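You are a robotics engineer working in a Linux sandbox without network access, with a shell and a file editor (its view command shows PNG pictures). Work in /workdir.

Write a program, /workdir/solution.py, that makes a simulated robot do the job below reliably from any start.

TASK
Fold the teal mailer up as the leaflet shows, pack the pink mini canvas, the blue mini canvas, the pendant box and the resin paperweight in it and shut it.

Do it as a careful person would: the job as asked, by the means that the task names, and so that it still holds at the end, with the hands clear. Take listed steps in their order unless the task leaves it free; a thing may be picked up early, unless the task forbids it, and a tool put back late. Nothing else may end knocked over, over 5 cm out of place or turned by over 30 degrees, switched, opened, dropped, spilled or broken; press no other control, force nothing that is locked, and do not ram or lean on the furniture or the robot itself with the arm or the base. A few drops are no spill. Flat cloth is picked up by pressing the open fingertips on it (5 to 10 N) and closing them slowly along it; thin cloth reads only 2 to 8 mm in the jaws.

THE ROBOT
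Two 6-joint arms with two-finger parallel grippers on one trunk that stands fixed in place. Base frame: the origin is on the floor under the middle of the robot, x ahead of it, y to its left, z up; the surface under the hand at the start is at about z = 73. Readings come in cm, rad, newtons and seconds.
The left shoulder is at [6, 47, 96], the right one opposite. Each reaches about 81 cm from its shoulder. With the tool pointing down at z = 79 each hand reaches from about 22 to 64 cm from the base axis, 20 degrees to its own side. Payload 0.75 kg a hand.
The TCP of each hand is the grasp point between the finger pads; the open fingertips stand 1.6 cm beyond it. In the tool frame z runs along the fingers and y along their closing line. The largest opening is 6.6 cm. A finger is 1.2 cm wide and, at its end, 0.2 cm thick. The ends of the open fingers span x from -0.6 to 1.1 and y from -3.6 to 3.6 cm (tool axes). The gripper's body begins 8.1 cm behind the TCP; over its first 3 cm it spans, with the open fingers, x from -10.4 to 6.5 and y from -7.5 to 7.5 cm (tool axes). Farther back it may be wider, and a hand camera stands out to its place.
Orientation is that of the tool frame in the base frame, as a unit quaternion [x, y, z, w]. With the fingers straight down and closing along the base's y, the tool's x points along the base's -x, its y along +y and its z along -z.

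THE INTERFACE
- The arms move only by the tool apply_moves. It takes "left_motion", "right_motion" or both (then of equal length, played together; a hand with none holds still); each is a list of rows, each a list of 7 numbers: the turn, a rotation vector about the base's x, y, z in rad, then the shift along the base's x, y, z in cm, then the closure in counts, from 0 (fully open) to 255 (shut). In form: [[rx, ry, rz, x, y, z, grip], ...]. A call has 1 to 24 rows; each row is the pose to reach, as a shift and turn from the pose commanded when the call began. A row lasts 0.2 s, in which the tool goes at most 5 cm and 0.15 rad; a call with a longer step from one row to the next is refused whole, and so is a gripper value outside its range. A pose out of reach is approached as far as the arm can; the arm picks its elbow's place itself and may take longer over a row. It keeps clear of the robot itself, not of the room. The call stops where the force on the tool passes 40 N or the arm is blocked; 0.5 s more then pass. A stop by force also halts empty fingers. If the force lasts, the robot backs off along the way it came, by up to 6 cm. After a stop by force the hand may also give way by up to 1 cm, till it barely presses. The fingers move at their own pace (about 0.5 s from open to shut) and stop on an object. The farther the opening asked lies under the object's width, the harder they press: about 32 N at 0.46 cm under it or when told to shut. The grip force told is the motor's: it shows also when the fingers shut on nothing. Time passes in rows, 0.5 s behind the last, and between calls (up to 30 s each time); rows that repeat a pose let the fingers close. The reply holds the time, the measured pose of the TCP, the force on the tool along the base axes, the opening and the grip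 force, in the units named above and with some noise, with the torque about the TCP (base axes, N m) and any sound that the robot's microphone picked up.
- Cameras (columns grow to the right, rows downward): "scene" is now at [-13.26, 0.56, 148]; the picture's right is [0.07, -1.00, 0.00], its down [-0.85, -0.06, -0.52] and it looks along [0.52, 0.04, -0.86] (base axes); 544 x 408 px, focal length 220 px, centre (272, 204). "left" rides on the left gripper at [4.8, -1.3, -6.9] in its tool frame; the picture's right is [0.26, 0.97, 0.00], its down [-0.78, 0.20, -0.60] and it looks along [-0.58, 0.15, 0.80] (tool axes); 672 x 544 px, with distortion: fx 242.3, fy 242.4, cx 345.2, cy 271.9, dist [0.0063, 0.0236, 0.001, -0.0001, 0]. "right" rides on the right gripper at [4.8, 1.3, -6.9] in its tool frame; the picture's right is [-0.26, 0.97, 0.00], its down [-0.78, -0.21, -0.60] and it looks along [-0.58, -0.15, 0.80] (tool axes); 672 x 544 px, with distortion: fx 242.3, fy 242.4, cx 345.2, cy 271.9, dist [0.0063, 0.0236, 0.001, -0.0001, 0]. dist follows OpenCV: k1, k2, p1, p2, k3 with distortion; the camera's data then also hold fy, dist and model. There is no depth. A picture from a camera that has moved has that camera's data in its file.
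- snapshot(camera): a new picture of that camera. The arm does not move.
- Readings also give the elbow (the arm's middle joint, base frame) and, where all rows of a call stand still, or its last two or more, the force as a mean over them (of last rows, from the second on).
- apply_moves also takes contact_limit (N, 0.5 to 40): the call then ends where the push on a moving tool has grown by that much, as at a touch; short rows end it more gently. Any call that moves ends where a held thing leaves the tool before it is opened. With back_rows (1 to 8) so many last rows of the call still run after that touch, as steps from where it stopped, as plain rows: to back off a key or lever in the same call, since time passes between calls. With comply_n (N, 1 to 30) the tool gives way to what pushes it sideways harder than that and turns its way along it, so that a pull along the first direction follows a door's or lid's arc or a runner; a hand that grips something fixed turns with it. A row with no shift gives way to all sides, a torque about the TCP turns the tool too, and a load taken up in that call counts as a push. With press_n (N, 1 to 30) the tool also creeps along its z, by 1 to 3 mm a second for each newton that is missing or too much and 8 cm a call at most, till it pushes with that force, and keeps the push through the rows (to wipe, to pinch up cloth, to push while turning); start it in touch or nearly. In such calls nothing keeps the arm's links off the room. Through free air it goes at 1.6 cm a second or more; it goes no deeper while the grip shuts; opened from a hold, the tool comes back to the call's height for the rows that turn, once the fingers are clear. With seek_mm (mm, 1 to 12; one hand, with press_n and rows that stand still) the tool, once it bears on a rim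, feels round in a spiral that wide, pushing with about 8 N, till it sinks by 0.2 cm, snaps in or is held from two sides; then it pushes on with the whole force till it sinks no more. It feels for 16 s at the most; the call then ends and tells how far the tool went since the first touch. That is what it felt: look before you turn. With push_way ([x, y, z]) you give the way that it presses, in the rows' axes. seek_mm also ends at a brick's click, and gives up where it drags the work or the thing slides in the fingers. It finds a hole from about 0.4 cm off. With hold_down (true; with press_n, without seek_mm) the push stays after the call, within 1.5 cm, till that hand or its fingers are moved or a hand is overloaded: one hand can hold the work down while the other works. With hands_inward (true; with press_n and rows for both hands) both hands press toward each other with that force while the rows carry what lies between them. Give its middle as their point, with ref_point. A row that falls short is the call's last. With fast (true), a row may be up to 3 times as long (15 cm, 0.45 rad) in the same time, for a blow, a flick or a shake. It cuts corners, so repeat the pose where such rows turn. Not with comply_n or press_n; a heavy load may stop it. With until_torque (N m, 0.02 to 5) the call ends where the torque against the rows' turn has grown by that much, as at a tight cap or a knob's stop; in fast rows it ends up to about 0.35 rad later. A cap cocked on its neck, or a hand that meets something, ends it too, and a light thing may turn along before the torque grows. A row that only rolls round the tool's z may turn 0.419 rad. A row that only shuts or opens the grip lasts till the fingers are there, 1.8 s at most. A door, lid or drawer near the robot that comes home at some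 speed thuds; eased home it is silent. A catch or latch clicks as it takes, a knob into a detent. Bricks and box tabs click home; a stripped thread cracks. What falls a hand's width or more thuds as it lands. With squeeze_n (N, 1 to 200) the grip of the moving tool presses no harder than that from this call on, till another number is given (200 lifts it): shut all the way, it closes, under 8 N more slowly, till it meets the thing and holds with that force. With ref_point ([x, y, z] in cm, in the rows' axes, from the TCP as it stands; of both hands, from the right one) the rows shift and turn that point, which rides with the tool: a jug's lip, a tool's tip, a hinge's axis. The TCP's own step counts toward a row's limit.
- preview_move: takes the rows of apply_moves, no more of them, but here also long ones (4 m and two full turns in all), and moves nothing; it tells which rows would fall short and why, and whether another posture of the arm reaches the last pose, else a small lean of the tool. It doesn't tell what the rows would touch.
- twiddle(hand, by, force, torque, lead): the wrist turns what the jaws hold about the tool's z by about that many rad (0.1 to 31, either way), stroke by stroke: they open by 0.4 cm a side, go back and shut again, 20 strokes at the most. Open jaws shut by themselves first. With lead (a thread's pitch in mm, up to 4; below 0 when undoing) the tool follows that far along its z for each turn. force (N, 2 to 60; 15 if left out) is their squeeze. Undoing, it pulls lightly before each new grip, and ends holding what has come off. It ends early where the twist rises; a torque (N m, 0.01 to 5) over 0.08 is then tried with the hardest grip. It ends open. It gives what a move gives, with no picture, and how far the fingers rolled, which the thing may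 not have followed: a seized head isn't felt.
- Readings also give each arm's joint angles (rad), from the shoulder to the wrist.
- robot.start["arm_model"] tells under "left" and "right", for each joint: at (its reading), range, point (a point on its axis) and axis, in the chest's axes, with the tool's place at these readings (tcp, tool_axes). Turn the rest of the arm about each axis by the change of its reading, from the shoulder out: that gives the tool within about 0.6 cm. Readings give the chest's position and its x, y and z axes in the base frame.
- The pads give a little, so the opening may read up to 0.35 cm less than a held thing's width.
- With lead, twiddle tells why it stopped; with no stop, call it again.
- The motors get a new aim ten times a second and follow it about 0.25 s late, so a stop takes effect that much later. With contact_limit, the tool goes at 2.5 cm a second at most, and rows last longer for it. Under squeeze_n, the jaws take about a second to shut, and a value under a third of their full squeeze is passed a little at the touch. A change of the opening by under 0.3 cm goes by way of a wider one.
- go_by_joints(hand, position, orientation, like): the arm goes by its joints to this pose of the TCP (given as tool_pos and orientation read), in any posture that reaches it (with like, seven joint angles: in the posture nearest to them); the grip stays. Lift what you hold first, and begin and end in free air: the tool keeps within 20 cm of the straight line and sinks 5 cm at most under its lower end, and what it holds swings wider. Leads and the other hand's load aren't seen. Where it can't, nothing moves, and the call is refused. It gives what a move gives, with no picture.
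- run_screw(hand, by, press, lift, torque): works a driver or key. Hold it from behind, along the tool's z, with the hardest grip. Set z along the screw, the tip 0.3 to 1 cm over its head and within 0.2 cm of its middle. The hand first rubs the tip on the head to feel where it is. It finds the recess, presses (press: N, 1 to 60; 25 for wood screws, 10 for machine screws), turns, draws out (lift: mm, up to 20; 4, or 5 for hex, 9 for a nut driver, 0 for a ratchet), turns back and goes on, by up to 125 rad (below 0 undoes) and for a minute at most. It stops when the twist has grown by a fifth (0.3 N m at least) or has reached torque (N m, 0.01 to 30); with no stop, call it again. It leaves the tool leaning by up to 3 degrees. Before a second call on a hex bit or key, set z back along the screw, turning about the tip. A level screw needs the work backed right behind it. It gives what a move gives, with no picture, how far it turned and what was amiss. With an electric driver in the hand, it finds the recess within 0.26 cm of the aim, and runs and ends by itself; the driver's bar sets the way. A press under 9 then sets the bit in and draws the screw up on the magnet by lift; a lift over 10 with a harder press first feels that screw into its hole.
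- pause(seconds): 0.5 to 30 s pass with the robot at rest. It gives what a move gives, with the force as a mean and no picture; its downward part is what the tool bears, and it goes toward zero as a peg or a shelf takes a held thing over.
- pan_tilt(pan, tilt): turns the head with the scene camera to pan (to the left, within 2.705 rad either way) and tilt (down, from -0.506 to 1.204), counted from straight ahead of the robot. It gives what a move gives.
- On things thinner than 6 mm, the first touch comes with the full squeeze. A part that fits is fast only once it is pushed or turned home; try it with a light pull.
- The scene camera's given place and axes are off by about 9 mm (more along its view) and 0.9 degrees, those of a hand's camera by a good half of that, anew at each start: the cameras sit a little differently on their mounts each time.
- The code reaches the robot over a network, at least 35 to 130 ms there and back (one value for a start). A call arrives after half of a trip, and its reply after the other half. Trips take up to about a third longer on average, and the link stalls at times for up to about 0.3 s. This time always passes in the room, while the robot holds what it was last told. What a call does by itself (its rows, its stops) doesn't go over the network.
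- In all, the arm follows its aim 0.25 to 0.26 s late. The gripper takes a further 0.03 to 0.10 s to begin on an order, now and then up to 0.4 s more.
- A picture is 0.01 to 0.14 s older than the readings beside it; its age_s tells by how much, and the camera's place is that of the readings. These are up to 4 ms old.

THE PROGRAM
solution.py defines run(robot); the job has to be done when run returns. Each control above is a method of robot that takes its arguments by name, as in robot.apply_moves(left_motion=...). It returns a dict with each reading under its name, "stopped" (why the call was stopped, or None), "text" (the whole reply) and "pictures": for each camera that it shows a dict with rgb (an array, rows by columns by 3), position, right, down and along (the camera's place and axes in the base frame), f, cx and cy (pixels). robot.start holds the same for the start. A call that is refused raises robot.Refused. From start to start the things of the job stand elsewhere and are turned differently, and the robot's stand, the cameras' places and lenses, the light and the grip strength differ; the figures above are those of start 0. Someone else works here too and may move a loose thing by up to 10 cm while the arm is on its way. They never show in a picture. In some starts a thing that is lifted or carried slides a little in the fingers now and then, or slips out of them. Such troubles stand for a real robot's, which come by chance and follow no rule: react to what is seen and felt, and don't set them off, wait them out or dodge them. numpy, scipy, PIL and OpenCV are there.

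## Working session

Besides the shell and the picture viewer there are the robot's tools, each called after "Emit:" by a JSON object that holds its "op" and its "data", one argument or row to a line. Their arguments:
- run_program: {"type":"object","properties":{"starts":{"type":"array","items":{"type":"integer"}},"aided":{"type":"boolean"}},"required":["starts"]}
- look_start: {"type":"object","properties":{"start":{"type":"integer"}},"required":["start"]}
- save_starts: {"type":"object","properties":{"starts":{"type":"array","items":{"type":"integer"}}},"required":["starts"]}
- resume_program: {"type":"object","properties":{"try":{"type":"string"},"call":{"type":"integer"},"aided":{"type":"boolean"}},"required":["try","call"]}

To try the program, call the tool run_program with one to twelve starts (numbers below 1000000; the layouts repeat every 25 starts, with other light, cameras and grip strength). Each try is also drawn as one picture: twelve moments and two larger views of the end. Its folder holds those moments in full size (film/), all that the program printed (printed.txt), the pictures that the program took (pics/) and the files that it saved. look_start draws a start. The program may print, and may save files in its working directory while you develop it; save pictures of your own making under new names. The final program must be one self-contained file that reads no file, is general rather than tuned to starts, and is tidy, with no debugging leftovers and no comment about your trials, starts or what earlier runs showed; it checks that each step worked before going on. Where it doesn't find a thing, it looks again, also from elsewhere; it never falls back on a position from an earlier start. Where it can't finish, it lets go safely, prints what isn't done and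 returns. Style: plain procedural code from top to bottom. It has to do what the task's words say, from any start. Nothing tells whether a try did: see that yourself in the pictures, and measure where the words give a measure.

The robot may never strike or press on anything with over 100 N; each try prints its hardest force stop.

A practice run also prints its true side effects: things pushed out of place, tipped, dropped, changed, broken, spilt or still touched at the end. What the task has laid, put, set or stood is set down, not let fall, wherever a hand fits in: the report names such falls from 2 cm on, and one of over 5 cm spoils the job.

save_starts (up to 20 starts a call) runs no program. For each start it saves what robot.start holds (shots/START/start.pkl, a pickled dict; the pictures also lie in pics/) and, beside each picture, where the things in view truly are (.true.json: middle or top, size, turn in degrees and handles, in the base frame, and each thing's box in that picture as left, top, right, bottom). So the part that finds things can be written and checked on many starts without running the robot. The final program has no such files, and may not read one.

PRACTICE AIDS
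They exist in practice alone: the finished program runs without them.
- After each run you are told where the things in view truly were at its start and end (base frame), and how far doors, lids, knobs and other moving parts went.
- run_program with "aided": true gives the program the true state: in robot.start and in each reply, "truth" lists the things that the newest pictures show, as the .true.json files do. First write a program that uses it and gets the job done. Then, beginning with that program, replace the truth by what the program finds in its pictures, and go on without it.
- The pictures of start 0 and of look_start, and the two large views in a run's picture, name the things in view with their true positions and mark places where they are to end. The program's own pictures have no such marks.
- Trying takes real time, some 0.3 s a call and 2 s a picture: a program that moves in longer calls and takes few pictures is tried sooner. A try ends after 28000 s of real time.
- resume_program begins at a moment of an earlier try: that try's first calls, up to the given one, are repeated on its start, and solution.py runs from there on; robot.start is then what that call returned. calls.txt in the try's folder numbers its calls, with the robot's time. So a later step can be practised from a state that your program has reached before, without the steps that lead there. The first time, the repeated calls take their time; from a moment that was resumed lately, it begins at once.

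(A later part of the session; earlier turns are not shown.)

```bash
cd /workdir/dev; cat p_side.py; sed -n 1,110p p_model.py
```

```text
# ---------------------------------------------------------------- the side walls
SIDE_STATIONS = {'R': (41, 28, 90), 'L': (40.5, 28.5, -129)}


def tipped(side, slope):
    """The mailer's pose when it is tipped up on a side wall's crease."""
    out = outward(side)
    turn = turn_about(np.cross(UP, out), slope)
    return S['mailer'] @ pose(turn, out * 9.82 - turn @ out * 9.82)


def crease_sides():
    """Tips the mailer up on each side wall in turn, so that both then stand off the table."""
    goal, onward = flat_pose(39, 41.5, 86), flat_pose(*SIDE_STATIONS['R'])
    if not station(39, 41.5, 86, 9):
        return False
    s = better_way_round(lambda s: [on_flap(FRONT, s, 80, 8.5)] + carried(s, goal, 0))
    if not take_flap(FRONT, 'front', s):
        return False
    slide(s, goal, 0)
    grasp = np.linalg.inv(S['mailer']) @ on_flap(FRONT, s, angle_of('front'))
    for side in 'RL':
        if has_card('left') and angle_of('outer' + side) < 14:
            move('left', *[tipped(side, a) @ grasp for a in np.linspace(0, 68, 13)[1:]], touching=True, turn=0.09)
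            if has_card('left') and apart(true_pose('left'), tipped(side, 68) @ grasp) < 3:
                wait(20)
                S['angles']['outer' + side] = 28
            move('left', *[tipped(side, a) @ grasp for a in np.linspace(68, 0, 12)[1:]], touching=True, turn=0.09)
    if has_card('left'):
        slide(s, onward, 0)
    leave_front(s)
    return see_mailer({'front': 3, 'outerR': 4, 'outerL': 6}) and min(angle_of('outerR'), angle_of('outerL')) > 13


def on_wing(side, gap=0.0):
    turns, shifts = fold(S['angles'])
    k, out = NAMES.index('lid'), outward(side)
    away = out * cosine(24) + np.array([0, sine(24), 0])
    return at(turns[k] @ (np.array([8.9 * out[0], 18.5, 0]) + gap * away) + shifts[k], turns[k] @ frame(-away, -out[0] * UP), tip_of())


def hold_lid(side):
    """Pinches the lid with the right hand, across a wing's crease. Tells whether the hand holds it."""
    if not travel('right', on_wing(side, 9), TABLE + 14, grip=0, then=[on_wing(side)]):
        return False
    settle('right', on_wing(side, 9))
    if not look('right', {'back': 1, 'lid': 1}, 0.1, 1.5):
        return False
    move('right', on_wing(side, 7), on_wing(side))
    S['held'] = np.linalg.inv(S['mailer']) @ on_wing(side), angle_of('back'), S['mailer']
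    return pinch('right', on_wing(side))


def lean_lid(to):
    """Turns the held lid about the back wall's crease."""
    grasp, start, M = S['held']
    turn = turn_about([1, 0, 0], to - start)
    crease = np.array([0, 5.9, CARD / 2])
    S['angles']['back'] = min(to, 87)
    move('right', shifted(M @ pose(turn, crease - turn @ crease) @ grasp, -0.4 * UP), touching=True, turn=0.06)


def leave_lid():
    unpinch('right', 6.6)
    T = aim_of('right')
    move('right', shifted(T, -9 * T[:3, 2]), shifted(T, -14 * T[:3, 2] + 5 * UP))


def pitched(out, lean, pitch):
    """The tool's turn across a side wall, with its camera toward the lid and its wrist pitched toward the front."""
    return rolled(out, int(out[0]), lean) @ turn_about([0, 1, 0], pitch)


def corner(finger=0, opening=6.6):
    return np.array([-0.2, finger * opening / 2, 1.64])


def by_side(side, x, z, lean, opening=0.0, y=4.0, pitch=32):
    """The tool's pose and grip that put the inner fingertip at a point beside a side wall."""
    out = outward(side)
    return at(out * x + [0, y, z], pitched(out, lean, pitch), corner(-int(out[0]), opening)), counts(opening)


def behind(side, x, z, lean, wall=10.2):
    """As by_side, opened so far that the outer fingertip backs the wall."""
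    return by_side(side, x, z, lean, (wall - x) / cosine(lean))


def astride(side, z, pitch=32, x=9.55):
    return at(outward(side) * x + [0, 4.1, z], pitched(outward(side), 0, pitch), corner())


def side_view(side, height=11):
    """A pose from which the left hand's camera sees a side flap and the corners beside it."""
    out = outward(side)
    tip = on_panel(S['angles'], 'inner' + side, 21.75 * out[0], 0)
    return at(out * 13 + UP * max(height, tip[2] + 4.5), pitched(out, -28, 28), tip_of())


def side_names(side):
    return [name + side for name in ('outer', 'top', 'inner')]


def see_curl(side):
    """Finds out how a side flap stands when its three creases may be at any angle."""
    pic, cam = snapshot('left'), np.linalg.inv(S['mailer']) @ true_pose('left') @ S['mount']['left']
    shapes = [{**S['angles'], **dict(zip(side_names(side), (a, b, c)))} for a in range(10, 91, 10) for b in (0, 25, 50, 80) for c in (0, 25, 50, 75, 100)]
    S['angles'] = min(shapes, key=lambda angles: silhouette_miss(pic, cam, angles))
    look('left', dict.fromkeys(side_names(side), 8), 0.5)


def stand_side(side):
    """Pushes a side flap upright and bends its top strip over, with the fingertip close to the strip so that the next crease stays straight."""
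    start = min(angle_of('outer' + side), 55)

    def under(a, opening=0.0):
        return by_side(side, 9.3 + 12.2 * cosine(a), max(12.2 * sine(a) - 2.4, 1.0), -25 - a / 10, opening, 2.5 + a / 50, 10 + a / 4)

    play({'left': [by_side(side, 24, z, -27, 0, 2.5, 10) for z in (11, max(12.2 * sine(start) - 3.8, 1.0))]})
    play({'left': [under(a) for a in np.linspace(start - 3, 60, 6)] + [under(62, 2.2), under(65, 4.5)]}, step=2, touching=True)
    play({'left': [by_side(side, x, z, -32, 4.5) for x, z in ((10.1, 8.2), (9.3, 8.1), (8.5, 7.8), (8.0, 7.1), (7.9, 6.3))]}, step=1, touching=True)


def gather_side(side):
    """Pushes a side flap upright whose inner half is already bent over."""
    x = 7.3 + 5.8 * cosine(angle_of('outer' + side))
    play({'left': [by_side(side, x, 14, -40, 6.6), by_side(side, x, 7.3, -40, 6.6)]}, step=2, touching=True)
    play({'left': [by_side(side, 5.2, 8.2, -40, 6.6), behind(side, 6.8, 7, -36)]}, step=1, touching=True)


def roll_side(side):
    """Rolls the inner half of an upright side flap down over the ears, and squeezes the doubled wall low down."""
    soft = {'touching': True, 'squeeze_n': 14, 'step': 0.4, 'turn': 0.06}
    play({'left': [behind(side, *stop) for stop in ((7.9, 5.9, -32, 11), (7.9, 5.4, -32), (7.9, 5.4, -32))]}, **soft)
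    play({'left': [behind(side, *stop) for stop in ((8, 5, -26), (8, 4.5, -20))]}, **soft)
    play({'left': [behind(side, *stop, 10) for stop in ((7.8, 3.6, -12), (7.5, 2.4, -5), (7.3, 0.9, 0))]}, **soft)
    move('left', astride(side, 0.9), touching=True, step=0.5, turn=0.05)
    move('left', *[aim_of('left')] * 5, grip=255, squeeze_n=200, touching=True)


def press_home(side, clicks):
    """Presses the doubled wall down with the fingers' rail while they squeeze it and let go again, till so many clicks are heard."""
    def lower(*stops):
        return move('left', *[astride(side, z, pitch) for z, pitch in stops for _ in range(2)], touching=True, step=0.5, turn=0.05)

    move('left', *[aim_of('left')] * 3, grip=255, squeeze_n=4, touching=True)
    z, going = 1.1, lower((2.2, 40), (1.7, 45), (1.1, 47.5))
    for grip, force in ((None, 4), (255, 22), (counts(2.2), 200), (255, 6)):
        if grip and S['clicks'] < clicks:
            move('left', *[aim_of('left')] * 5, grip=grip, squeeze_n=force, touching=True)
        while going and z > -0.8 and S['clicks'] < clicks and S['now']['left_ft_force'][2] < 24:
            z -= 0.25
            going = lower((z, 47.5))
    move('left', *[aim_of('left')] * 3, grip=counts(2.2), squeeze_n=200, touching=True)
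    lower((2.5, 40))


def lock_side(side, clicks):
    """Folds a side flap over its ears and presses it home. Tells whether so many clicks were heard."""
    if angle_of('top' + side) + angle_of('inner' + side) < 70:
        stand_side(side)
    else:
        gather_side(side)
    roll_side(side)
    S['angles'].update({'fear' + side: 88, 'bear' + side: 88})
    for _ in range(3):
        if not 0.5 < S['now']['left_grip_width'] < 3.2:
            break
        press_home(side, clicks)
        if S['clicks'] >= clicks:
            break
        move('left', astride(side, 1.4), touching=True, step=0.5, turn=0.05)
        move('left', *[aim_of('left')] * 5, grip=255, squeeze_n=200, touching=True)
    locked = S['clicks'] >= clicks - 1
    unpinch('left', 3 if locked else 6.6)
    move('left', astride(side, 3.5, 34), astride(side, 9, 34, 9.55 if locked else 11.5), astride(side, 12, 34, 11.5), step=2)
    if not locked:
        move('left', side_view(side, 16), grip=0)
        see_curl(side)
    return locked


def close_side(side):
    """Folds a side wall over the ears while the right hand holds the lid. Tells whether its tabs clicked home."""
    outer, other = 'outer' + side, 'R' if side == 'L' else 'L'
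    first = angle_of('inner' + other) < 80

    def way():
        return [side_view(side), by_side(side, 24, 3, -27, 0, 2.5, 10)[0], by_side(side, 8, 7, -32)[0], astride(side, 1, 47)]

    if not (angle_of(outer) > 13 or crease_sides()):
        return False
    if not (station(*SIDE_STATIONS[side], 2) and come_to(way, {outer: 18, 'back': 6 if first else 2, 'front': 2}) and angle_of(outer) > 13):
        return False
    locked, clicks = False, S['clicks'] + 2
    if hold_lid(other):
        lean_lid(91 if first else 87)
        locked = look('left', {outer: 4, 'back': 3, 'lid': 3}, 0.8) and any(lock_side(side, clicks) for _ in range(3))
    leave_lid()
    if locked:
        S['angles'].update(zip(side_names(side), (90, 82, 98)), back=85, front=86, lid=0)
        S['angles'].update({'fear' + side: 90, 'bear' + side: 90})
    see_mailer({'lid': 3, 'back': 1 if locked else 6})
    return locked
# ---------------------------------------------------------------- the mailer's shape
# Mailer frame: origin under the middle of the floor panel, x along the long side, y toward the lid.
CARD = 0.28
TABLE = 73.0


def mirrored(half):
    return half + [(-x, y) for x, y in reversed(half)]


def make_panels():
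    """name -> (parent, point on the crease, axis of the fold, outline in the flat blank)"""
    panels = {
        'floor': (None, None, None, mirrored([(9.82, -5.9), (9.82, 5.9)])),
        'front': ('floor', (0, -5.9), (-1, 0), mirrored([(0.4, -10.62), (0.9, -11.05), (1.08, -11.62), (9.5, -11.62), (9.5, -5.9)])),
        'back': ('floor', (0, 5.9), (1, 0), mirrored([(9.5, 5.9), (9.5, 11.7)])),
        'lid': ('back', (0, 11.7), (1, 0), mirrored([(8.67, 11.7), (8.67, 23.15)])),
        'tuck': ('lid', (0, 23.15), (1, 0), mirrored([(8.2, 23.15), (8.2, 26.1), (7.95, 27.05), (7.25, 27.85), (6.1, 28.25)])),
    }
    ear = [(9.5, 6.15), (14.5, 6.15), (14.88, 6.53), (14.88, 9.8), (12.45, 11.18), (9.5, 11.4)]
    for s, side in ((-1, 'L'), (1, 'R')):
        for name, parent, x0, outline in (
                ('fear', 'front', 9.5, [(x, -y) for x, y in ear]),
                ('bear', 'back', 9.5, ear),
                ('outer', 'floor', 9.82, [(9.82, -5.9), (15.64, -5.9), (15.64, 5.9), (9.82, 5.9)]),
                ('top', 'outer' + side, 15.64, [(15.64, -5.58), (16.32, -5.58), (16.32, 5.58), (15.64, 5.58)]),
                ('inner', 'top' + side, 16.32, [(16.32, -5.55), (21.75, -5.35), (21.75, 5.35), (16.32, 5.55)]),
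                ('wing', 'lid', 8.67, [(8.67, 11.85), (9.8, 12.12), (11.0, 12.9), (12.2, 14.35), (13.55, 16.8), (13.55, 20.7), (8.67, 22.42)])):
            panels[name + side] = (parent, (s * x0, 0), (0, -s), [(s * x, y) for x, y in outline])
    return panels


PANELS = make_panels()
NAMES = list(PANELS)
SLOTS = [[(sx * x, sy * y) for x, y in ((8.89, 1.86), (9.35, 1.86), (9.35, 4.29), (8.89, 4.29))] for sx in (-1, 1) for sy in (-1, 1)]


def make_chart():
    """A raster of the flat blank (20 cells a cm) that holds each panel's number, and points along all panel edges."""
    chart = np.full((900, 960), -1, np.int8)
    rim = []
    for k, name in enumerate(NAMES):
        for hole, outline in enumerate([PANELS[name][3]] + (SLOTS if name == 'floor' else [])):
            poly = np.array(outline, float)
            cv2.fillPoly(chart, [np.round((poly + (24, 14)) * 320).astype(np.int32)], -1 if hole else k, shift=4)
            ahead = np.roll(poly, -1, 0)
            turn = np.sign(np.sum(poly[:, 0] * ahead[:, 1] - poly[:, 1] * ahead[:, 0])) * (-1 if hole else 1)
            for a, b in zip(poly, ahead):
                length = np.linalg.norm(b - a)
                along = (b - a) / length
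                count = int(length / 0.4)
                rim += [(k, *(a + (b - a) * (i + 0.5) / count), *along, turn) for i in range(count)]
    return chart, np.array(rim)


CHART, RIM = make_chart()


def fold(angles):
    """Each panel's turn and shift in the mailer frame, for crease angles in degrees."""
    turns, shifts = {'floor': np.eye(3)}, {'floor': np.array([0, 0, CARD / 2])}
    for name in NAMES[1:]:
        parent, point, axis, _ = PANELS[name]
        turn = cv2.Rodrigues(np.array([*axis, 0.0]) * np.radians(angles.get(name, 0.0)))[0]
        point = np.array([*point, 0.0])
        turns[name] = turns[parent] @ turn
        shifts[name] = shifts[parent] + turns[parent] @ (point - turn @ point)
    return np.array([turns[n] for n in NAMES]), np.array([shifts[n] for n in NAMES])


def on_panel(angles, name, x, y, up=0.0):
    """Where the blank's point (x, y) lies in the mailer frame."""
    turns, shifts = fold(angles)
    k = NAMES.index(name)
    return turns[k] @ [x, y, up] + shifts[k]


def surface(angles):
    """Points all over the mailer, in its own frame."""
    turns, shifts = fold(angles)
    row, col = np.mgrid[8:900:32, 12:960:32].reshape(2, -1)
    k = CHART[row, col]
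    flat = np.c_[col / 20 - 24, row / 20 - 14, 0 * row][k >= 0]
    return np.einsum('ijk,ik->ij', turns[k[k >= 0]], flat) + shifts[k[k >= 0]]


def cast(shape, eye, rays):
    """The panel that each ray meets first (-1 for none)."""
    first, nearest = np.full(len(rays), -1), np.full(len(rays), np.inf)
    for k, (turn, shift) in enumerate(zip(*shape)):
        o, d = (eye - shift) @ turn, rays @ turn
        t = (np.sign(o[2]) * CARD / 2 - o[2]) / np.where(np.abs(d[:, 2]) < 1e-9, 1e-9, d[:, 2])
        col = np.clip((o[0] + t * d[:, 0] + 24) * 20 + 0.5, 0, 959).astype(int)
        row = np.clip((o[1] + t * d[:, 1] + 14) * 20 + 0.5, 0, 899).astype(int)
        hit = (CHART[row, col] == k) & (t > 0) & (t < nearest)
        first[hit], nearest[hit] = k, t[hit]
    return first


# ---------------------------------------------------------------- cameras
# A pose is a 4 x 4 matrix; a camera's columns are the picture's right, its down, its view and its place.
def pose(turn, place):
    T = np.eye(4)
    T[:3, :3], T[:3, 3] = turn, place
    return T


def nudge(v):
    return pose(cv2.Rodrigues(np.array(v[:3], float))[0], v[3:6])
```

```bash
cd /workdir; cat dev/seg.sh; grep -E "CHECKPOINT (fold_tuck|shut_lid)" runs/087_start*/log.txt; dev/seg.sh 087_start40 shut_lid0 230; dev/seg.sh 087_start47 shut_lid0 230
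```

```text
#!/bin/bash
# seg.sh RUN CHECKPOINT [width] [grep -v]: the log from a checkpoint to the end of that step
awk -v c="CHECKPOINT $2 " 'index($0,c)==1{p=1} p{print} p&&/^## true/{exit}' /workdir/runs/$1/log.txt | grep -v -E "${4:-^$}" | sed -E 's/, 73\.[0-9]\]/]/; s/\. / /g; s/\.\]/]/g; s/  +/ /g; s/\[ /[/g; s/(bear|fear|inner|outer|top|wing)([LR])=/\1\2/g; s/(back|front|lid|tuck)=/\1/g' | cut -c1-${3:-200}
runs/087_start25/log.txt:CHECKPOINT fold_tuck0 648 t 1222.2
runs/087_start25/log.txt:CHECKPOINT shut_lid0 671 t 1257.6
runs/087_start25/log.txt:CHECKPOINT shut_lid1 685 t 1279.8
runs/087_start25/log.txt:CHECKPOINT shut_lid2 743 t 1364.8
runs/087_start25/log.txt:CHECKPOINT shut_lid3 756 t 1382.3
runs/087_start27/log.txt:CHECKPOINT fold_tuck0 662 t 1275.8
runs/087_start27/log.txt:CHECKPOINT shut_lid0 686 t 1312.2
runs/087_start27/log.txt:CHECKPOINT shut_lid1 710 t 1367.8
runs/087_start31/log.txt:CHECKPOINT fold_tuck0 828 t 1463.2
runs/087_start31/log.txt:CHECKPOINT shut_lid0 853 t 1500.1
runs/087_start36/log.txt:CHECKPOINT fold_tuck0 628 t 1191.0
runs/087_start36/log.txt:CHECKPOINT shut_lid0 653 t 1230.6
runs/087_start36/log.txt:CHECKPOINT shut_lid1 675 t 1282.0
runs/087_start36/log.txt:CHECKPOINT shut_lid2 766 t 1420.1
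runs/087_start40/log.txt:CHECKPOINT fold_tuck0 482 t 1008.5
runs/087_start40/log.txt:CHECKPOINT shut_lid0 505 t 1046.1
runs/087_start40/log.txt:CHECKPOINT shut_lid1 519 t 1070.8
runs/087_start40/log.txt:CHECKPOINT shut_lid2 543 t 1128.0
runs/087_start40/log.txt:CHECKPOINT shut_lid3 607 t 1230.0
runs/087_start41/log.txt:CHECKPOINT fold_tuck0 613 t 1131.3
runs/087_start41/log.txt:CHECKPOINT shut_lid0 637 t 1167.5
runs/087_start41/log.txt:CHECKPOINT shut_lid1 658 t 1219.8
runs/087_start41/log.txt:CHECKPOINT shut_lid2 680 t 1271.2
runs/087_start41/log.txt:CHECKPOINT shut_lid3 753 t 1390.1
runs/087_start43/log.txt:CHECKPOINT fold_tuck0 766 t 1430.0
runs/087_start43/log.txt:CHECKPOINT shut_lid0 788 t 1468.3
runs/087_start43/log.txt:CHECKPOINT shut_lid1 812 t 1521.5
runs/087_start44/log.txt:CHECKPOINT fold_tuck0 603 t 1115.2
runs/087_start44/log.txt:CHECKPOINT shut_lid0 628 t 1152.5
runs/087_start44/log.txt:CHECKPOINT shut_lid1 652 t 1187.5
runs/087_start44/log.txt:CHECKPOINT shut_lid2 676 t 1244.5
runs/087_start44/log.txt:CHECKPOINT shut_lid3 699 t 1301.2
runs/087_start47/log.txt:CHECKPOINT fold_tuck0 590 t 1089.4
runs/087_start47/log.txt:CHECKPOINT shut_lid0 614 t 1128.4
runs/087_start47/log.txt:CHECKPOINT shut_lid1 637 t 1182.3
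runs/087_start47/log.txt:CHECKPOINT shut_lid2 688 t 1247.2
runs/087_start47/log.txt:CHECKPOINT shut_lid3 738 t 1306.6
runs/087_start48/log.txt:CHECKPOINT fold_tuck0 683 t 1326.0
runs/087_start48/log.txt:CHECKPOINT shut_lid0 705 t 1362.5
runs/087_start48/log.txt:CHECKPOINT shut_lid1 727 t 1415.3
CHECKPOINT shut_lid0 505 t 1046.1
> 505 station 43 34 -26 4
< 505 station -> True t1046 wall1690 M[43.45 34.69] -27 
> 505 come_to
 506 t1051 travel<come_to l [0.2 9.2 23.1] e0.7 F[4 -0 6] w6.58 | [43.4, 35.8] y-26 t0 back86 innerL97 innerR98 outerR90 topL82 topR82 tuck53 wingL85 wingR85
507 look65 l ok 137/141 err [-0.35 -0.19] -0.5 lid-0(1) tuck52(53) tw[1.6 -0.6 0.5] sh[0 -0.1 0.3] 0.2s
 square hand -0.5 head 0.7 err [-0.23 -0.28]
< 508 come_to -> True t1051 wall1697 M[43.17 35.52] -26 
 509 t1053 shut_lid<close_mailer l [0 7.5 20.8] e0.2 F[18 2 1] w3.79 | [43.4, 35.8] y-26 t0 back86 innerL97 innerR98 outerR90 topL82 topR82 tuck53 wingL85 wingR85
510 look66 l ok 115/127 err [-0.42 0.01] 0.1 lid0(1) tuck52(53) tw[0.9 -0.1 -0.2] sh[0 -0 0.3] 0.2s
 511 t1054 settle<shut_lid l [0 6.7 19.7] e0.2 F[17 2 0] w3.79 | [43.4, 35.8] y-26 t0 back86 innerL97 innerR98 outerR90 topL82 topR82 tuck53 wingL85 wingR85
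 512 t1055 settle<shut_lid l [-0 6.8 19.4] e0.1 F[9 -0 4] w3.79 | [43.4, 35.8] y-26 t0 back86 innerL97 innerR98 outerR90 topL82 topR82 tuck53 wingL85 wingR85
 STOP 514 stopped in row 9 (left hand): the held thing left the tool; the commanded pose is now the measured one
 514 t1063 follows<shut_lid l [-0.2 -2 10.1] e0.5 F[-2 0 -0] w4.94 | [43.3, 36.1] y-26 t0 back91 front91 innerL97 innerR98 lid50 topL82 topR81 tuck113 wingL88 wingR88
 515 t1064 lift_off<shut_lid l [-0.3 -1.9 11.3] e0.2 F[-1 -0 -6] w6.60 | [43.2, 36.1] y-26 t0 back91 front91 innerL97 innerR98 lid36 topL82 topR81 tuck86 wingL86 wingR86
 516 t1066 lift_off<shut_lid l [-0.1 -1.8 19.3] e0.2 F[-1 0 -8] w6.60 | [42.8, 35.3] y-25 t0 back91 front91 innerL97 innerR98 lid23 topL82 topR81 tuck63 wingL85 wingR86
> 516 lid_is_shut -1
 517 t1071 travel<lid_is_shut l [0 -13.9 15.9] e0.5 F[3 -4 5] w6.60 | [42.8, 35.3] y-25 t0 front91 innerL97 innerR98 lid23 outerL90 topL82 topR81 tuck63 wingL85 wingR86
518 look67 l ok 134/174 err [0.66 -0.53] -2.0 lid27(23) tw[-4.1 -2.3 1.3] sh[-0 0 -0.3] 0.4s
519 look68 l ok 112/174 err [0.56 -0.74] -2.2 lid26(23) tuck56(63) tw[-0 0.6 0.1] sh[0 0 0] 2.3s
< 519 lid_is_shut -> False t1071 wall1724 M[43.36 34.56] -27 
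## 519 shut_lid -> False t1071 wall1724 M[43.36 34.56] -27 back90 bearL90 bearR90 fearL90 fearR90 front87 innerL98 innerR98 lid26 outerL90 outerR90 topL82 topR82 tuck56 wingL85 wingR85
## true back91 bearL90 bearR90 fearL90 fearR90 front91 innerL97 innerR98 lid23 outerL90 outerR90 topL82 topR81 tuck63 wingL85 wingR86
CHECKPOINT shut_lid0 614 t 1128.4
> 614 station 43 34 -26 4
< 614 station -> True t1128 wall1872 M[43.64 34.62] -29 
> 614 come_to
 615 t1134 travel<come_to l [0.1 8.6 23.4] e0.6 F[-18 -1 -2] w6.57 | [43.6, 33.7] y-30 t0 back87 innerR90 outerL90 outerR90 topL80 topR89 tuck46 wingL86 wingR85
616 look69 l ok 152/160 err [-0.02 -0.26] 0.3 lid1(1) tuck44(46) tw[-1 1.4 -0.8] sh[0 0.1 -0.3] 0.2s
 square hand 0.3 head 1.4 err [0.11 -0.33]
< 617 come_to -> True t1134 wall1877 M[43.71 33.37] -29 
 618 t1136 shut_lid<close_mailer l [0.1 7.2 21 ] e0.1 F[20 1 -0] w3.38 | [43.6, 33.7] y-30 t0 back87 bearL90 innerR90 outerL90 topL80 topR89 tuck46 wingL86 wingR85
619 look70 l ok 112/118 err [0.01 -0.48] 1.0 lid0(1) tuck44(46) tw[-0.4 0.9 -0.5] sh[0 0 -0.3] 0.2s
 620 t1137 settle<shut_lid l [-0 6.8 20 ] e0.1 F[19 2 -1] w3.38 | [43.6, 33.7] y-30 t0 back87 bearL90 innerR90 outerL90 topL80 topR89 tuck46 wingL86 wingR85
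 622 t1146 follows<shut_lid l [-0.2 -2 9.9] e0.4 F[4 -3 8] w4.93 | [43.8, 33.9] y-32 t0 back91 front88 innerR90 lid52 outerL90 topL80 topR89 tuck97 wingL88 wingR88
> 622 lined_up
623 look71 l ok 86/93 err [-0.36 0.31] 2.2 lid52(52) tuck98(97) tw[-0.9 -0.1 -0.3] sh[0 -0 0.1] 0.4s
 624 t1147 lined_up<shut_lid l [0 -2.2 9.8] e0.1 F[0 -3 8] w4.62 | [44.2, 35.3] y-32 t0 back91 front88 innerL99 innerR90 lid59 topL80 topR89 tuck86 wingL88 wingR88
625 look72 l ok 65/102 err [-1.48 -0.57] 2.0 lid57(59) tuck107(86) tw[2.6 -0.6 -0.1] sh[0 -0 -0.5] 1.7s
 626 t1150 lined_up<shut_lid l [-0.1 -1.8 9.8] e0.3 F[12 -7 -5] w4.56 | [44.0, 36.6] y-33 t0 back91 front88 innerL99 innerR90 lid58 topL80 topR89 tuck75 wingL88 wingR88
627 look73 l ok 75/84 err [-1.05 0.26] 2.1 lid56(58) tuck79(74) tw[-0.2 0.2 0 ] sh[-0 -0 0] 2.0s
 628 t1153 lined_up<shut_lid l [0.2 -2.4 9.9] e0.4 F[12 -8 -0] w4.59 | [44.4, 38.0] y-34 t0 back91 front88 innerL99 innerR90 lid59 topL80 topR89 tuck74 wingL88 wingR88
< 628 lined_up -> True t1153 wall1910 M[42.95 36.86] -31 
 629 t1155 follows<shut_lid l [0.1 -3 7.3] e0.3 F[3 -1 5] w4.74 | [44.7, 38.4] y-34 t0 front88 innerL99 innerR90 lid74 outerL90 topL80 topR89 tuck68 wingL88 wingR88
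 630 t1159 shut_lid<close_mailer l [0.2 -4.6 5.8] e1.0 F[-5 4 26] w6.60 | [44.6, 38.3] y-34 t0 front88 innerL99 innerR90 lid87 outerL90 topL80 topR89 tuck25 wingL89 wingR89
 632 t1175 lift_off<shut_lid l [0.1 -4.8 6.2] e0.2 F[-1 2 -8] w6.60 | [44.7, 38.3] y-34 t0 front88 innerL99 innerR90 lid85 outerL90 topL80 topR89 tuck32 wingL89 wingR89
 633 t1176 lift_off<shut_lid l [-0.2 -4.8 14 ] e0.3 F[-2 1 -8] w6.57 | [44.7, 38.3] y-34 t0 front88 innerL99 innerR90 lid55 outerL90 topL80 topR89 tuck32 wingL88 wingR88
> 633 lid_is_shut -1
 635 t1182 travel<lid_is_shut l [0.3 -13.9 16.3] e0.7 F[1 -2 5] w6.57 | [44.7, 38.3] y-34 t0 front88 innerL99 innerR90 lid55 outerL90 topL80 topR89 tuck32 wingL88 wingR88
636 look74 l ok 123/167 err [-0.74 0.93] 2.6 lid57(55) tw[0.6 0.2 -0.9] sh[-0 -0.1 -0 ] 0.3s
637 look75 l ok 145/181 err [-0.77 0.85] 2.7 lid58(55) tuck31(32) tw[0.1 0.3 -0.1] sh[0 0 -0] 0.4s
< 637 lid_is_shut -> False t1182 wall1947 M[43.93 39.15] -31 
## 637 shut_lid -> False t1182 wall1947 M[43.93 39.15] -31 back90 bearL90 bearR90 fearL90 fearR90 front87 innerL98 innerR98 lid58 outerL90 outerR90 topL82 topR82 tuck31 wingL85 wingR85
## true back91 bearL90 bearR90 fearL90 fearR90 front88 innerL99 innerR90 lid55 outerL90 outerR90 topL80 topR89 tuck32 wingL88 wingR88
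```

```bash
cd /workdir; ls -d runs/08[2-9]* | tr '\n' ' '; ls runs/082_start14; ls -t dev/*.py | head -20
```

```text
runs/082_start14 runs/083_start14 runs/084_start0 runs/084_start11 runs/084_start14 runs/084_start16 runs/084_start18 runs/084_start2 runs/084_start20 runs/084_start22 runs/084_start3 runs/084_start4 runs/084_start8 runs/084_start9 runs/085_start1 runs/085_start10 runs/085_start12 runs/085_start13 runs/085_start14 runs/085_start20 runs/085_start21 runs/085_start3 runs/085_start5 runs/085_start7 runs/085_start8 runs/085_start9 runs/087_start25 runs/087_start27 runs/087_start29 runs/087_start31 runs/087_start36 runs/087_start40 runs/087_start41 runs/087_start42 runs/087_start43 runs/087_start44 runs/087_start47 runs/087_start48 calls.txt
cp_cup0.pkl
cp_cup1.pkl
cp_cup2.pkl
cp_cup3.pkl
cp_cup4.pkl
cp_cup5.pkl
cp_off.pkl
cp_poised.pkl
cp_pressed.pkl
cp_stationT.pkl
cp_tuck.pkl
cp_wingL.pkl
film
film.png
log.txt
look000.pkl
look001.pkl
look002.pkl
look003.pkl
look004.pkl
look005.pkl
look006.pkl
look007.pkl
look008.pkl
look009.pkl
look010.pkl
look011.pkl
look012.pkl
pics
printed.txt
solution.py
dev/p_pack.py
dev/t_relay.py
dev/dbg.py
dev/mock.py
dev/p_main.py
dev/p_shut.py
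dev/t_wing3.py
dev/t_item.py
dev/p_item.py
dev/t_item2.py
dev/p_model.py
dev/t_col4.py
dev/t_wb.py
dev/t_col3.py
dev/t_col2.py
dev/t_col.py
dev/p_look.py
dev/p_see.py
dev/t_mid.py
dev/t_wing2.py
```

```bash
cd /workdir; cat runs/083_start14/log.txt | cut -c1-230 | tail -40; grep -E "cup|poised|pressed|off" runs/082_start14/log.txt | cut -c1-230 | tail -30; cat dev/l6.py
```

```text
-1
639 look0 l ok 109/147 err [-0.63  0.24] -0.8 tuck=52(53) lid=0(1) tw[ 0.1 -0.1 -0. ] sh[ 0.  -0.   0.3] 0.1s
643 cupped F[3. 1. 9.] e[-0.1 -0.1  0.2][-1. -0.  0.] w4.52 | [43.0, 35.3, 73.1] y-24 t0 back=84.1 front=87.7 lid=9.3 tuck=99.3 wingL=83.7 wingR=86.0
647 entry F[-3. -0.  6.] e[-0.3  0.1  0.1][ 1.  1. -1.] w4.72 | [42.6, 36.3, 73.1] y-24 t0 back=91.3 front=87.7 lid=67.0 tuck=106.6 wingL=88.3
650 in F[-12.   8.  20.] e[-0.2  0.2  1. ][ 1.  1. -2.] w4.69 | [42.7, 36.6, 73.2] y-23 t0 back=91.3 front=86.3 lid=71.0 tuck=99.8 wingL=88.4
CHECKPOINT in 650 t 1031.3
653 leaned F[10. -5. -1.] e[-0.3  0.2  0.5][ 1. -0. -1.] w6.60 | [42.7, 36.6, 73.2] y-23 t0 back=91.3 front=85.0 lid=76.6 tuck=97.3 wingL=88.6
656 94 F[-2.  0. 14.] e[-0.4  0.2  0.5][ 0. -0. -1.] w6.60 | [42.4, 35.5, 73.1] y-22 t0 back=91.3 front=85.0 lid=91.0 tuck=88.4 wingL=88.9 wingR=89.0
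659 100 F[-19.   9.  27.] e[0.  0.1 1.2][ 0. -1. -0.] w6.60 | [42.6, 35.5, 73.1] y-22 t0 back=91.3 front=85.0 lid=91.0 tuck=88.4 wingL=88.9 wingR=89.0
CHECKPOINT pressed 659 t 1037.0
662 waited F[-10.   4.  27.] e[0.2 0.1 1.2][ 1. -1. -0.] w6.60 | [42.6, 35.5, 73.1] y-22 t0 back=91.3 front=85.1 lid=91.0 tuck=88.4 wingL=88.9 wingR=89.0
666 off F[-1.  1. -8.] e[ 0. -0.  0.][0. 0. 0.] w6.60 | [42.7, 35.4, 73.1] y-22 t0 back=91.3 front=85.1 lid=91.0 tuck=88.5 wingL=88.9 wingR=89.0
669 later F[ 3. -2. -5.] e[ 0.2 -0.1  0.5][-0. -1. -0.] w6.60 | [42.7, 35.4, 73.1] y-22 t0 back=91.3 front=85.1 lid=91.0 tuck=88.5 wingL=88.9 wingR=89.0
CHECKPOINT off 669 t 1084.5
674 look1 l ok 128/155 err [-0.02 -0.15] 178.3 lid=80(91) tw[ 0.3  1.7 -0. ] sh[ 0.   0.  -0.1] 0.1s
675 look2 l ok 126/154 err [-0.15 -0.21] 178.9 lid=79(91) tw[0.2 0.3 0.2] sh[ 0.   0.  -0.1] 0.2s
True
CHECKPOINT poised 637 t 1015.6
643 cup 0 80 30 F[ 0. -2.  6.] e[-0. -0. -0.][-0. -1.  0.] w4.95 | [42.9, 35.3, 73.1] y-24 t0 back=84.0 lid=2.2 tuck=74.3 wingL=83.9 wingR=86.2
CHECKPOINT cup0 643 t 1020.1
646 cup 7 108 38 F[2. 2. 9.] e[-0.1 -0.1  0. ][-0. -0.  1.] w4.55 | [42.8, 35.3, 73.1] y-24 t0 back=84.1 lid=10.0 tuck=102.9 wingL=83.9 wingR=86.2
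CHECKPOINT cup1 646 t 1022.3
649 cup 40 108 42 F[11. -2.  3.] e[0.  0.2 0.6][ 0. -1. -1.] w5.15 | [42.6, 35.0, 73.2] y-24 t0 back=91.3 front=87.7 lid=24.2 tuck=116.9 wingL=83.9 wingR=86.2
CHECKPOINT cup2 649 t 1025.4
652 cup 62 108 42 F[ 3. -2.  9.] e[-0.1  0.   0.3][ 0. -0. -2.] w4.82 | [42.2, 35.1, 73.1] y-24 t0 back=91.3 front=87.7 lid=49.8 tuck=123.6 wingL=87.8 wingR=87.8
CHECKPOINT cup3 652 t 1028.6
655 cup 72 108 42 F[-4.  4.  6.] e[-0.2  0.1  0.3][ 1. -0. -1.] w4.82 | [42.1, 35.5, 73.1] y-23 t0 back=91.3 front=87.7 lid=62.0 tuck=123.1 wingL=88.2 wingR=88.2
CHECKPOINT cup4 655 t 1030.1
658 cup 80 104 42 F[-3.  4.  4.] e[-0.2  0.3  0.2][ 1.  1. -1.] w4.82 | [42.1, 35.8, 73.1] y-24 t0 back=91.3 front=87.2 lid=72.3 tuck=121.5 wingL=88.5 wingR=88.5
CHECKPOINT cup5 658 t 1032.2
CHECKPOINT pressed 667 t 1037.7
674 off F[-1.  1. -8.] e[ 0.  0. -0.][0. 0. 0.] w6.60 | [41.0, 31.9, 73.8] y-25 t6 back=91.3 front=84.5 lid=25.4 tuck=56.9 wingL=84.6 wingR=86.4
CHECKPOINT off 677 t 1071.2
def shut_lid(s):
    lid,tuck=S['angles']['lid'],S['angles']['tuck']
    st=[(lid,tuck-10,25),(lid,80,30),(lid+8,108,38),(40,108,42),(62,108,42),(72,108,42),(80,104,42)]
    T=cupping(s,*st[0])[0]
    move('left',shifted(T,-1.5*T[:3,2]),grip=cupping(s,*st[0])[1]); look('left',{'tuck':4,'lid':3},1)
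    T=cupping(s,*st[0])[0]
    settle('left',shifted(T,-0.3*T[:3,2]),0.15)
    play({'left':[cupping(s,*c) for c in [st[0]]+stepwise(st[:3],5)]},touching=True,step=1.2,turn=0.07); lidrep('cupped')
    way=[]
    for back,*c in stepwise([(S['angles']['back'],*st[2]),(90,24,108,42),(90,66,108,42),(90,75,104,42)],5):
        S['angles']['back']=back; way.append(cupping(s,*c))
    play({'left':way[:-2]},touching=True,step=1.2,turn=0.07); lidrep('entry')
    play({'left':way[-2:]},touching=True,step=1.2,turn=0.07); lidrep('in'); checkpoint('in')
    def on_top(lid,lean,w):
        S['angles']['lid']=lid
        return on_lid(np.array([0,19.1,-0.14]),frame([0,-cosine(lean),sine(lean)],s*np.array([0,sine(lean),cosine(lean)])),tip_of(-s,w)),counts(w)
    play({'left':[on_top(*c) for c in stepwise([(75,42,4.8),(77,56,4.8),(79,70,5.6),(81,80,6.6)],4)]},touching=True,step=1.2,turn=0.07); lidrep('leaned')
    play({'left':[on_top(88,86,6.6),on_top(94,88,6.6)]},touching=True,step=1,turn=0.07); lidrep('94')
    play({'left':[on_top(100,90,6.6)]},touching=True,step=1,turn=0.07); lidrep('100'); checkpoint('pressed')
    wait(24); lidrep('waited')
    lift_off('left',8); lidrep('off'); wait(20); lidrep('later'); checkpoint('off')
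def run(robot):
    restore(robot,'/workdir/runs/082_start14/cp_poised.pkl')
    s=min((1,-1),key=lambda s:apart(cupping(s,0,43,25)[0],true_pose('left'))); print(s)
    shut_lid(s)
    S['angles'].update(lid=90,tuck=90,wingL=90,wingR=90)
    print(find_mailer({'lid':30})); park('left'); snapshot('scene')
```

```bash
cd /workdir; for s in 25 27 36 41 43 44 48; do echo == $s; dev/seg.sh 087_start$s shut_lid0 200 | grep -E "follows|STOP|settle" | head -4; done; for s in 40 44; do dev/seg.sh 087_start$s shut_lid1 200 | grep -E "follows|STOP|settle|look|shut_lid<|lined"; done
```

```text
== 25
 677 t1264 settle<shut_lid l [0 6.9 19.6] e0.1 F[17 2 0] w3.89 | [43.5, 34.9] y-27 t0 back86 front90 innerR97 outerL90 outerR90 topL81 tuck54 wingL86 wingR86
 STOP 679 stopped in row 3 (left hand): the held thing left the tool; the commanded pose is now the measured one
 679 t1271 follows<shut_lid l [0 0.4 13.7] e7.5 F[-9 0 -1] w5.08 | [43.5, 34.9] y-27 t0 back91 front90 innerR97 lid24 outerL90 outerR90 topL81 tuck98 wingL86 wingR86
== 27
 692 t1319 settle<shut_lid l [-0 7.2 19.9] e0.2 F[3 0 6] w3.48 | [44.8, 35.9] y-31 t0 back86 front87 innerR94 outerL90 topL81 topR86 tuck48 wingL86 wingR84
 693 t1320 settle<shut_lid l [-0 7.3 19.7] e0.1 F[1 1 4] w3.48 | [44.8, 35.9] y-31 t0 back86 front87 innerR94 outerL90 topL81 topR86 tuck48 wingL86 wingR84
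 695 t1329 follows<shut_lid l [-0.2 -2.1 10.1] e0.5 F[-0 0 5] w4.48 | [45.0, 36.1] y-31 t0 back91 front87 innerR94 lid49 outerL90 topL81 topR85 tuck105 wingL88 wingR88
 702 t1340 follows<shut_lid l [-0.3 -2.9 7 ] e0.4 F[1 -1 5] w4.72 | [47.4, 40.5] y-34 t0 back91 front87 innerL98 innerR94 lid75 outerL90 topL81 topR85 tuck68 wingL88 wingR88
== 36
 659 t1237 settle<shut_lid l [-0.1 7.7 19.4] e0.1 F[19 3 -0] w3.80 | [43.8, 34.4] y-29 t0 back84 front88 innerR98 outerL90 topL80 topR81 tuck53 wingL86 wingR86
 661 t1247 follows<shut_lid l [-0.3 -2 10.2] e0.6 F[1 -1 6] w4.26 | [43.9, 34.9] y-29 t0 back91 front88 innerR98 lid55 outerL90 topL80 topR81 tuck103 wingL88 wingR88
 668 t1256 follows<shut_lid l [-0.1 -2.9 7 ] e0.3 F[-9 8 4] w4.81 | [45.5, 37.9] y-31 t0 front88 innerL99 innerR98 lid71 outerL90 topL80 topR81 tuck74 wingL88 wingR88
== 41
 643 t1174 settle<shut_lid l [0 7.8 19.8] e0.1 F[14 2 1] w3.59 | [43.7, 34.8] y-28 t0 back84 front86 innerR96 outerL90 topL80 topR84 tuck51 wingL86 wingR86
 645 t1184 follows<shut_lid l [-0.1 -2.2 10.4] e0.7 F[3 -2 6] w4.77 | [44.0, 35.5] y-28 t0 back91 front86 innerR96 lid53 outerL90 topL80 topR84 tuck92 wingL88 wingR88
 651 t1193 follows<shut_lid l [-0.1 -2.9 7 ] e0.3 F[-8 6 5] w4.75 | [45.0, 38.3] y-31 t0 front86 innerL99 innerR96 lid71 outerL90 topL80 topR84 tuck74 wingL88 wingR88
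== 43
 794 t1476 settle<shut_lid l [-0.1 7.6 19.7] e0.2 F[-16 -1 -1] w3.67 | [45.0, 34.9] y-33 t0 back84 innerL99 innerR97 outerR90 topL80 topR83 tuck46 wingL86 wingR84
 795 t1476 settle<shut_lid l [-0 7.6 19.8] e0.1 F[-20 -1 -3] w3.67 | [45.0, 34.9] y-33 t0 back84 innerL99 innerR97 outerR90 topL80 topR83 tuck46 wingL86 wingR84
 797 t1486 follows<shut_lid l [-0.2 -2 10.1] e0.5 F[3 0 8] w4.86 | [45.1, 34.4] y-35 t0 back91 front85 innerR97 lid45 outerR90 topL80 topR82 tuck109 wingL88 wingR88
 804 t1494 follows<shut_lid l [-0.3 -2.9 6.7] e0.6 F[2 -0 5] w4.75 | [45.0, 37.6] y-36 t0 back91 front86 innerR97 lid75 outerR90 topL80 topR82 tuck77 wingL88 wingR88
== 44
 644 t1170 settle<shut_lid l [0.1 7.6 20.1] e0.2 F[8 1 4] w3.25 | [43.4, 34.4] y-27 t0 back86 bearL90 innerR90 outerL90 topL80 topR89 tuck44 wingL86 wingR84
 645 t1171 settle<shut_lid l [0 7.6 19.8] e0.2 F[14 2 1] w3.25 | [43.4, 34.4] y-27 t0 back86 bearL90 innerR90 outerL90 topL80 topR89 tuck44 wingL86 wingR84
 STOP 647 stopped in row 12 (left hand): the held thing left the tool; the commanded pose is now the measured one
 647 t1180 follows<shut_lid l [-0.1 -1.8 10.8] e1.8 F[-3 -1 -1] w4.95 | [43.4, 34.4] y-28 t0 back91 front85 innerR86 lid42 outerL90 topL80 topR95 tuck105 wingL87 wingR87
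== 48
 711 t1370 settle<shut_lid l [0 7.5 19.5] e0.1 F[17 2 -0] w3.80 | [43.5, 34.7] y-28 t0 back85 front88 innerR100 outerL90 topL92 topR80 tuck53 wingL86 wingR86
 713 t1379 follows<shut_lid l [-0.2 -2.2 9.9] e0.4 F[1 -1 8] w4.69 | [43.5, 34.8] y-28 t0 back91 front88 innerR100 lid56 outerL90 topL92 topR79 tuck100 wingL88 wingR88
 STOP 719 stopped in row 1 (left hand): the held thing left the tool; the commanded pose is now the measured one
 720 t1388 follows<shut_lid l [-0.2 -2.9 6.5] e0.8 F[-7 7 5] w4.76 | [45.5, 38.3] y-30 t0 front88 innerL88 innerR100 lid77 outerL90 topL92 topR79 tuck70 wingL89 wingR89
522 look69 l ok 96/175 err [0.99 0.11] -2.0 lid26(23) tuck56(63) tw[-0.4 -0.1 0.1] sh[-0 -0.1 0.6] 1.2s
 524 t1083 shut_lid<close_mailer l [-0.2 -0.4 19 ] e0.2 F[3 -0 6] w4.01 | [42.8, 35.3] y-25 t0 back91 front91 innerR98 lid23 outerR90 topL82 topR81 tuck63 wingL85 wingR86
525 look70 l ok 92/98 err [0.01 -0.07] -0.6 lid25(23) tuck58(63) tw[0.1 0.9 0.1] sh[0.1 0 -0.2] 0.2s
 526 t1084 settle<shut_lid l [0.1 -0.2 18 ] e0.3 F[14 -4 0] w4.01 | [42.8, 35.3] y-25 t0 back91 front91 innerL97 innerR98 lid23 topL82 topR81 tuck63 wingL85 wingR86
 527 t1085 settle<shut_lid l [-0.1 -0.2 17.7] e0.1 F[2 -1 6] w4.01 | [42.8, 35.3] y-25 t0 back91 front91 innerL97 innerR98 lid23 topL82 topR81 tuck63 wingL85 wingR86
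 528 t1091 follows<shut_lid l [-0 -2.1 9.7] e0.2 F[3 -3 8] w4.44 | [43.3, 36.3] y-26 t0 back91 front91 innerL97 innerR98 lid56 topL82 topR81 tuck101 wingL88 wingR88
> 528 lined_up
529 look71 l ok 77/98 err [-0.25 -0.41] -0.9 lid56(56) tuck102(101) tw[0.1 2 -0.1] sh[-0 -0 -0] 0.2s
 530 t1093 lined_up<shut_lid l [0 -1.9 10.2] e0.4 F[7 -5 -2] w4.42 | [43.8, 37.4] y-26 t0 back91 front91 innerL97 innerR98 lid55 topL82 topR81 tuck95 wingL88 wingR88
531 look72 l ok 73/96 err [-0.25 -0.85] -0.8 lid55(55) tuck100(95) tw[0.8 0.5 0.1] sh[-0 -0 -0.2] 0.3s
 532 t1094 lined_up<shut_lid l [-0.3 -2 9.4] e0.5 F[-10 4 2] w4.63 | [44.2, 38.5] y-25 t0 back91 front91 innerL97 innerR98 lid60 topL82 topR81 tuck88 wingL88 wingR88
533 look73 l ok 76/85 err [-0.43 -0.47] -1.2 lid59(60) tuck89(88) tw[-0.4 0.3 0.1] sh[-0 -0 0] 2.0s
 534 t1098 lined_up<shut_lid l [0.3 -2.2 10 ] e0.4 F[12 -7 -2] w4.58 | [44.9, 39.6] y-25 t0 back91 front91 innerL97 innerR98 lid58 topL82 topR81 tuck83 wingL88 wingR88
< 534 lined_up -> True t1098 wall1761 M[43.77 38.03] -26 
 535 t1100 follows<shut_lid l [0.2 -3.1 7.1] e0.3 F[-5 4 5] w4.80 | [45.1, 40.4] y-26 t0 front91 innerL97 innerR98 lid72 outerR90 topL82 topR81 tuck78 wingL88 wingR88
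 536 t1104 shut_lid<close_mailer l [0.4 -4.7 5.7] e1.0 F[-1 -3 24] w6.60 | [45.0, 39.7] y-25 t0 front91 innerL97 innerR98 lid87 outerR90 topL82 topR81 tuck42 wingL89 wingR89
542 look74 l ok 123/156 err [0.73 -1.08] -2.5 lid57(55) tw[-1.9 -1.2 1.9] sh[-0 -0 0] 2.2s
543 look75 l ok 141/163 err [0.62 -1.31] -2.6 lid57(55) tuck49(50) tw[-0.1 0.6 0.2] sh[0 0 0] 0.3s
655 look81 l ok 137/151 err [-0.4 -0.81] 1.5 lid19(19) tuck57(58) tw[-0.4 1.7 -0.4] sh[-0 0.1 -0 ] 0.2s
 657 t1198 shut_lid<close_mailer l [0 1.2 19.6] e0.1 F[16 -5 1] w4.05 | [43.0, 33.6] y-29 t0 back91 front85 innerR86 lid19 outerL90 topL80 topR94 tuck58 wingL86 wingR84
658 look82 l ok 105/114 err [-0.35 -0.83] 1.1 lid19(19) tuck57(58) tw[0.3 1.4 0.1] sh[-0 0 -0.1] 0.2s
 659 t1199 settle<shut_lid l [-0 1.2 18.3] e0.2 F[3 0 6] w4.05 | [43.0, 33.6] y-29 t0 back91 front85 innerR86 lid19 outerL90 topL80 topR94 tuck58 wingL86 wingR84
 660 t1200 settle<shut_lid l [-0.1 1.1 18.3] e0.2 F[-10 3 -2] w4.05 | [43.0, 33.6] y-29 t0 back91 front85 innerR86 lid19 outerL90 topL80 topR94 tuck58 wingL86 wingR84
 662 t1207 follows<shut_lid l [0 -2.2 9.9] e0.3 F[3 -4 8] w4.67 | [43.5, 34.4] y-30 t0 back91 front85 innerR86 lid55 outerL90 topL80 topR94 tuck90 wingL88 wingR88
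> 662 lined_up
663 look83 l ok 66/102 err [-1.12 -0.99] 1.9 lid54(55) tuck104(90) tw[0.3 0 -0 ] sh[0 -0 -0.1] 2.0s
 664 t1210 lined_up<shut_lid l [-0.1 -2.1 9.8] e0.1 F[-12 5 2] w4.67 | [43.3, 35.3] y-31 t0 back91 front85 innerL99 innerR86 lid56 topL80 topR94 tuck88 wingL88 wingR88
665 look84 l ok 67/101 err [-1.44 -1.12] 2.1 lid54(56) tuck101(87) tw[0.7 -0.2 -0.1] sh[0 -0 -0.1] 1.9s
 666 t1213 lined_up<shut_lid l [0.2 -2 10 ] e0.3 F[12 -8 -2] w4.60 | [43.4, 36.3] y-32 t0 back91 front85 innerL99 innerR86 lid56 topL80 topR94 tuck81 wingL88 wingR88
667 look85 l ok 56/103 err [-1.61 -1.73] 1.9 lid53(56) tuck104(81) tw[1.5 -0.6 -0.2] sh[0 -0 -0.1] 2.2s
 668 t1216 lined_up<shut_lid l [-0 -2.1 9.8] e0.1 F[12 -7 -4] w4.62 | [43.4, 36.8] y-33 t0 back91 front85 innerL99 innerR86 lid57 topL80 topR94 tuck79 wingL88 wingR88
< 668 lined_up -> True t1216 wall1917 M[41.79 34.57] -30 
 669 t1218 follows<shut_lid l [-0.2 -2.9 7 ] e0.4 F[-7 8 5] w4.75 | [43.7, 37.1] y-33 t0 back91 front85 innerL99 innerR86 lid70 topL80 topR94 tuck76 wingL88 wingR88
 670 t1222 shut_lid<close_mailer l [-0 -4.6 5.2] e0.4 F[-7 3 20] w6.60 | [43.5, 37.1] y-33 t0 front85 innerL99 innerR86 lid87 outerL90 topL80 topR94 tuck21 wingL89 wingR89
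675 look86 l ok 94/154 err [-1.74 -2.42] 2.0 lid61(55) tw[0.1 -1.6 -1.3] sh[0 -0 -0] 2.0s
676 look87 l ok 107/181 err [-2.9 -1.45] 1.7 lid61(55) tuck28(38) tw[-0.2 -0.2 0.2] sh[0 -0 0] 2.4s
```

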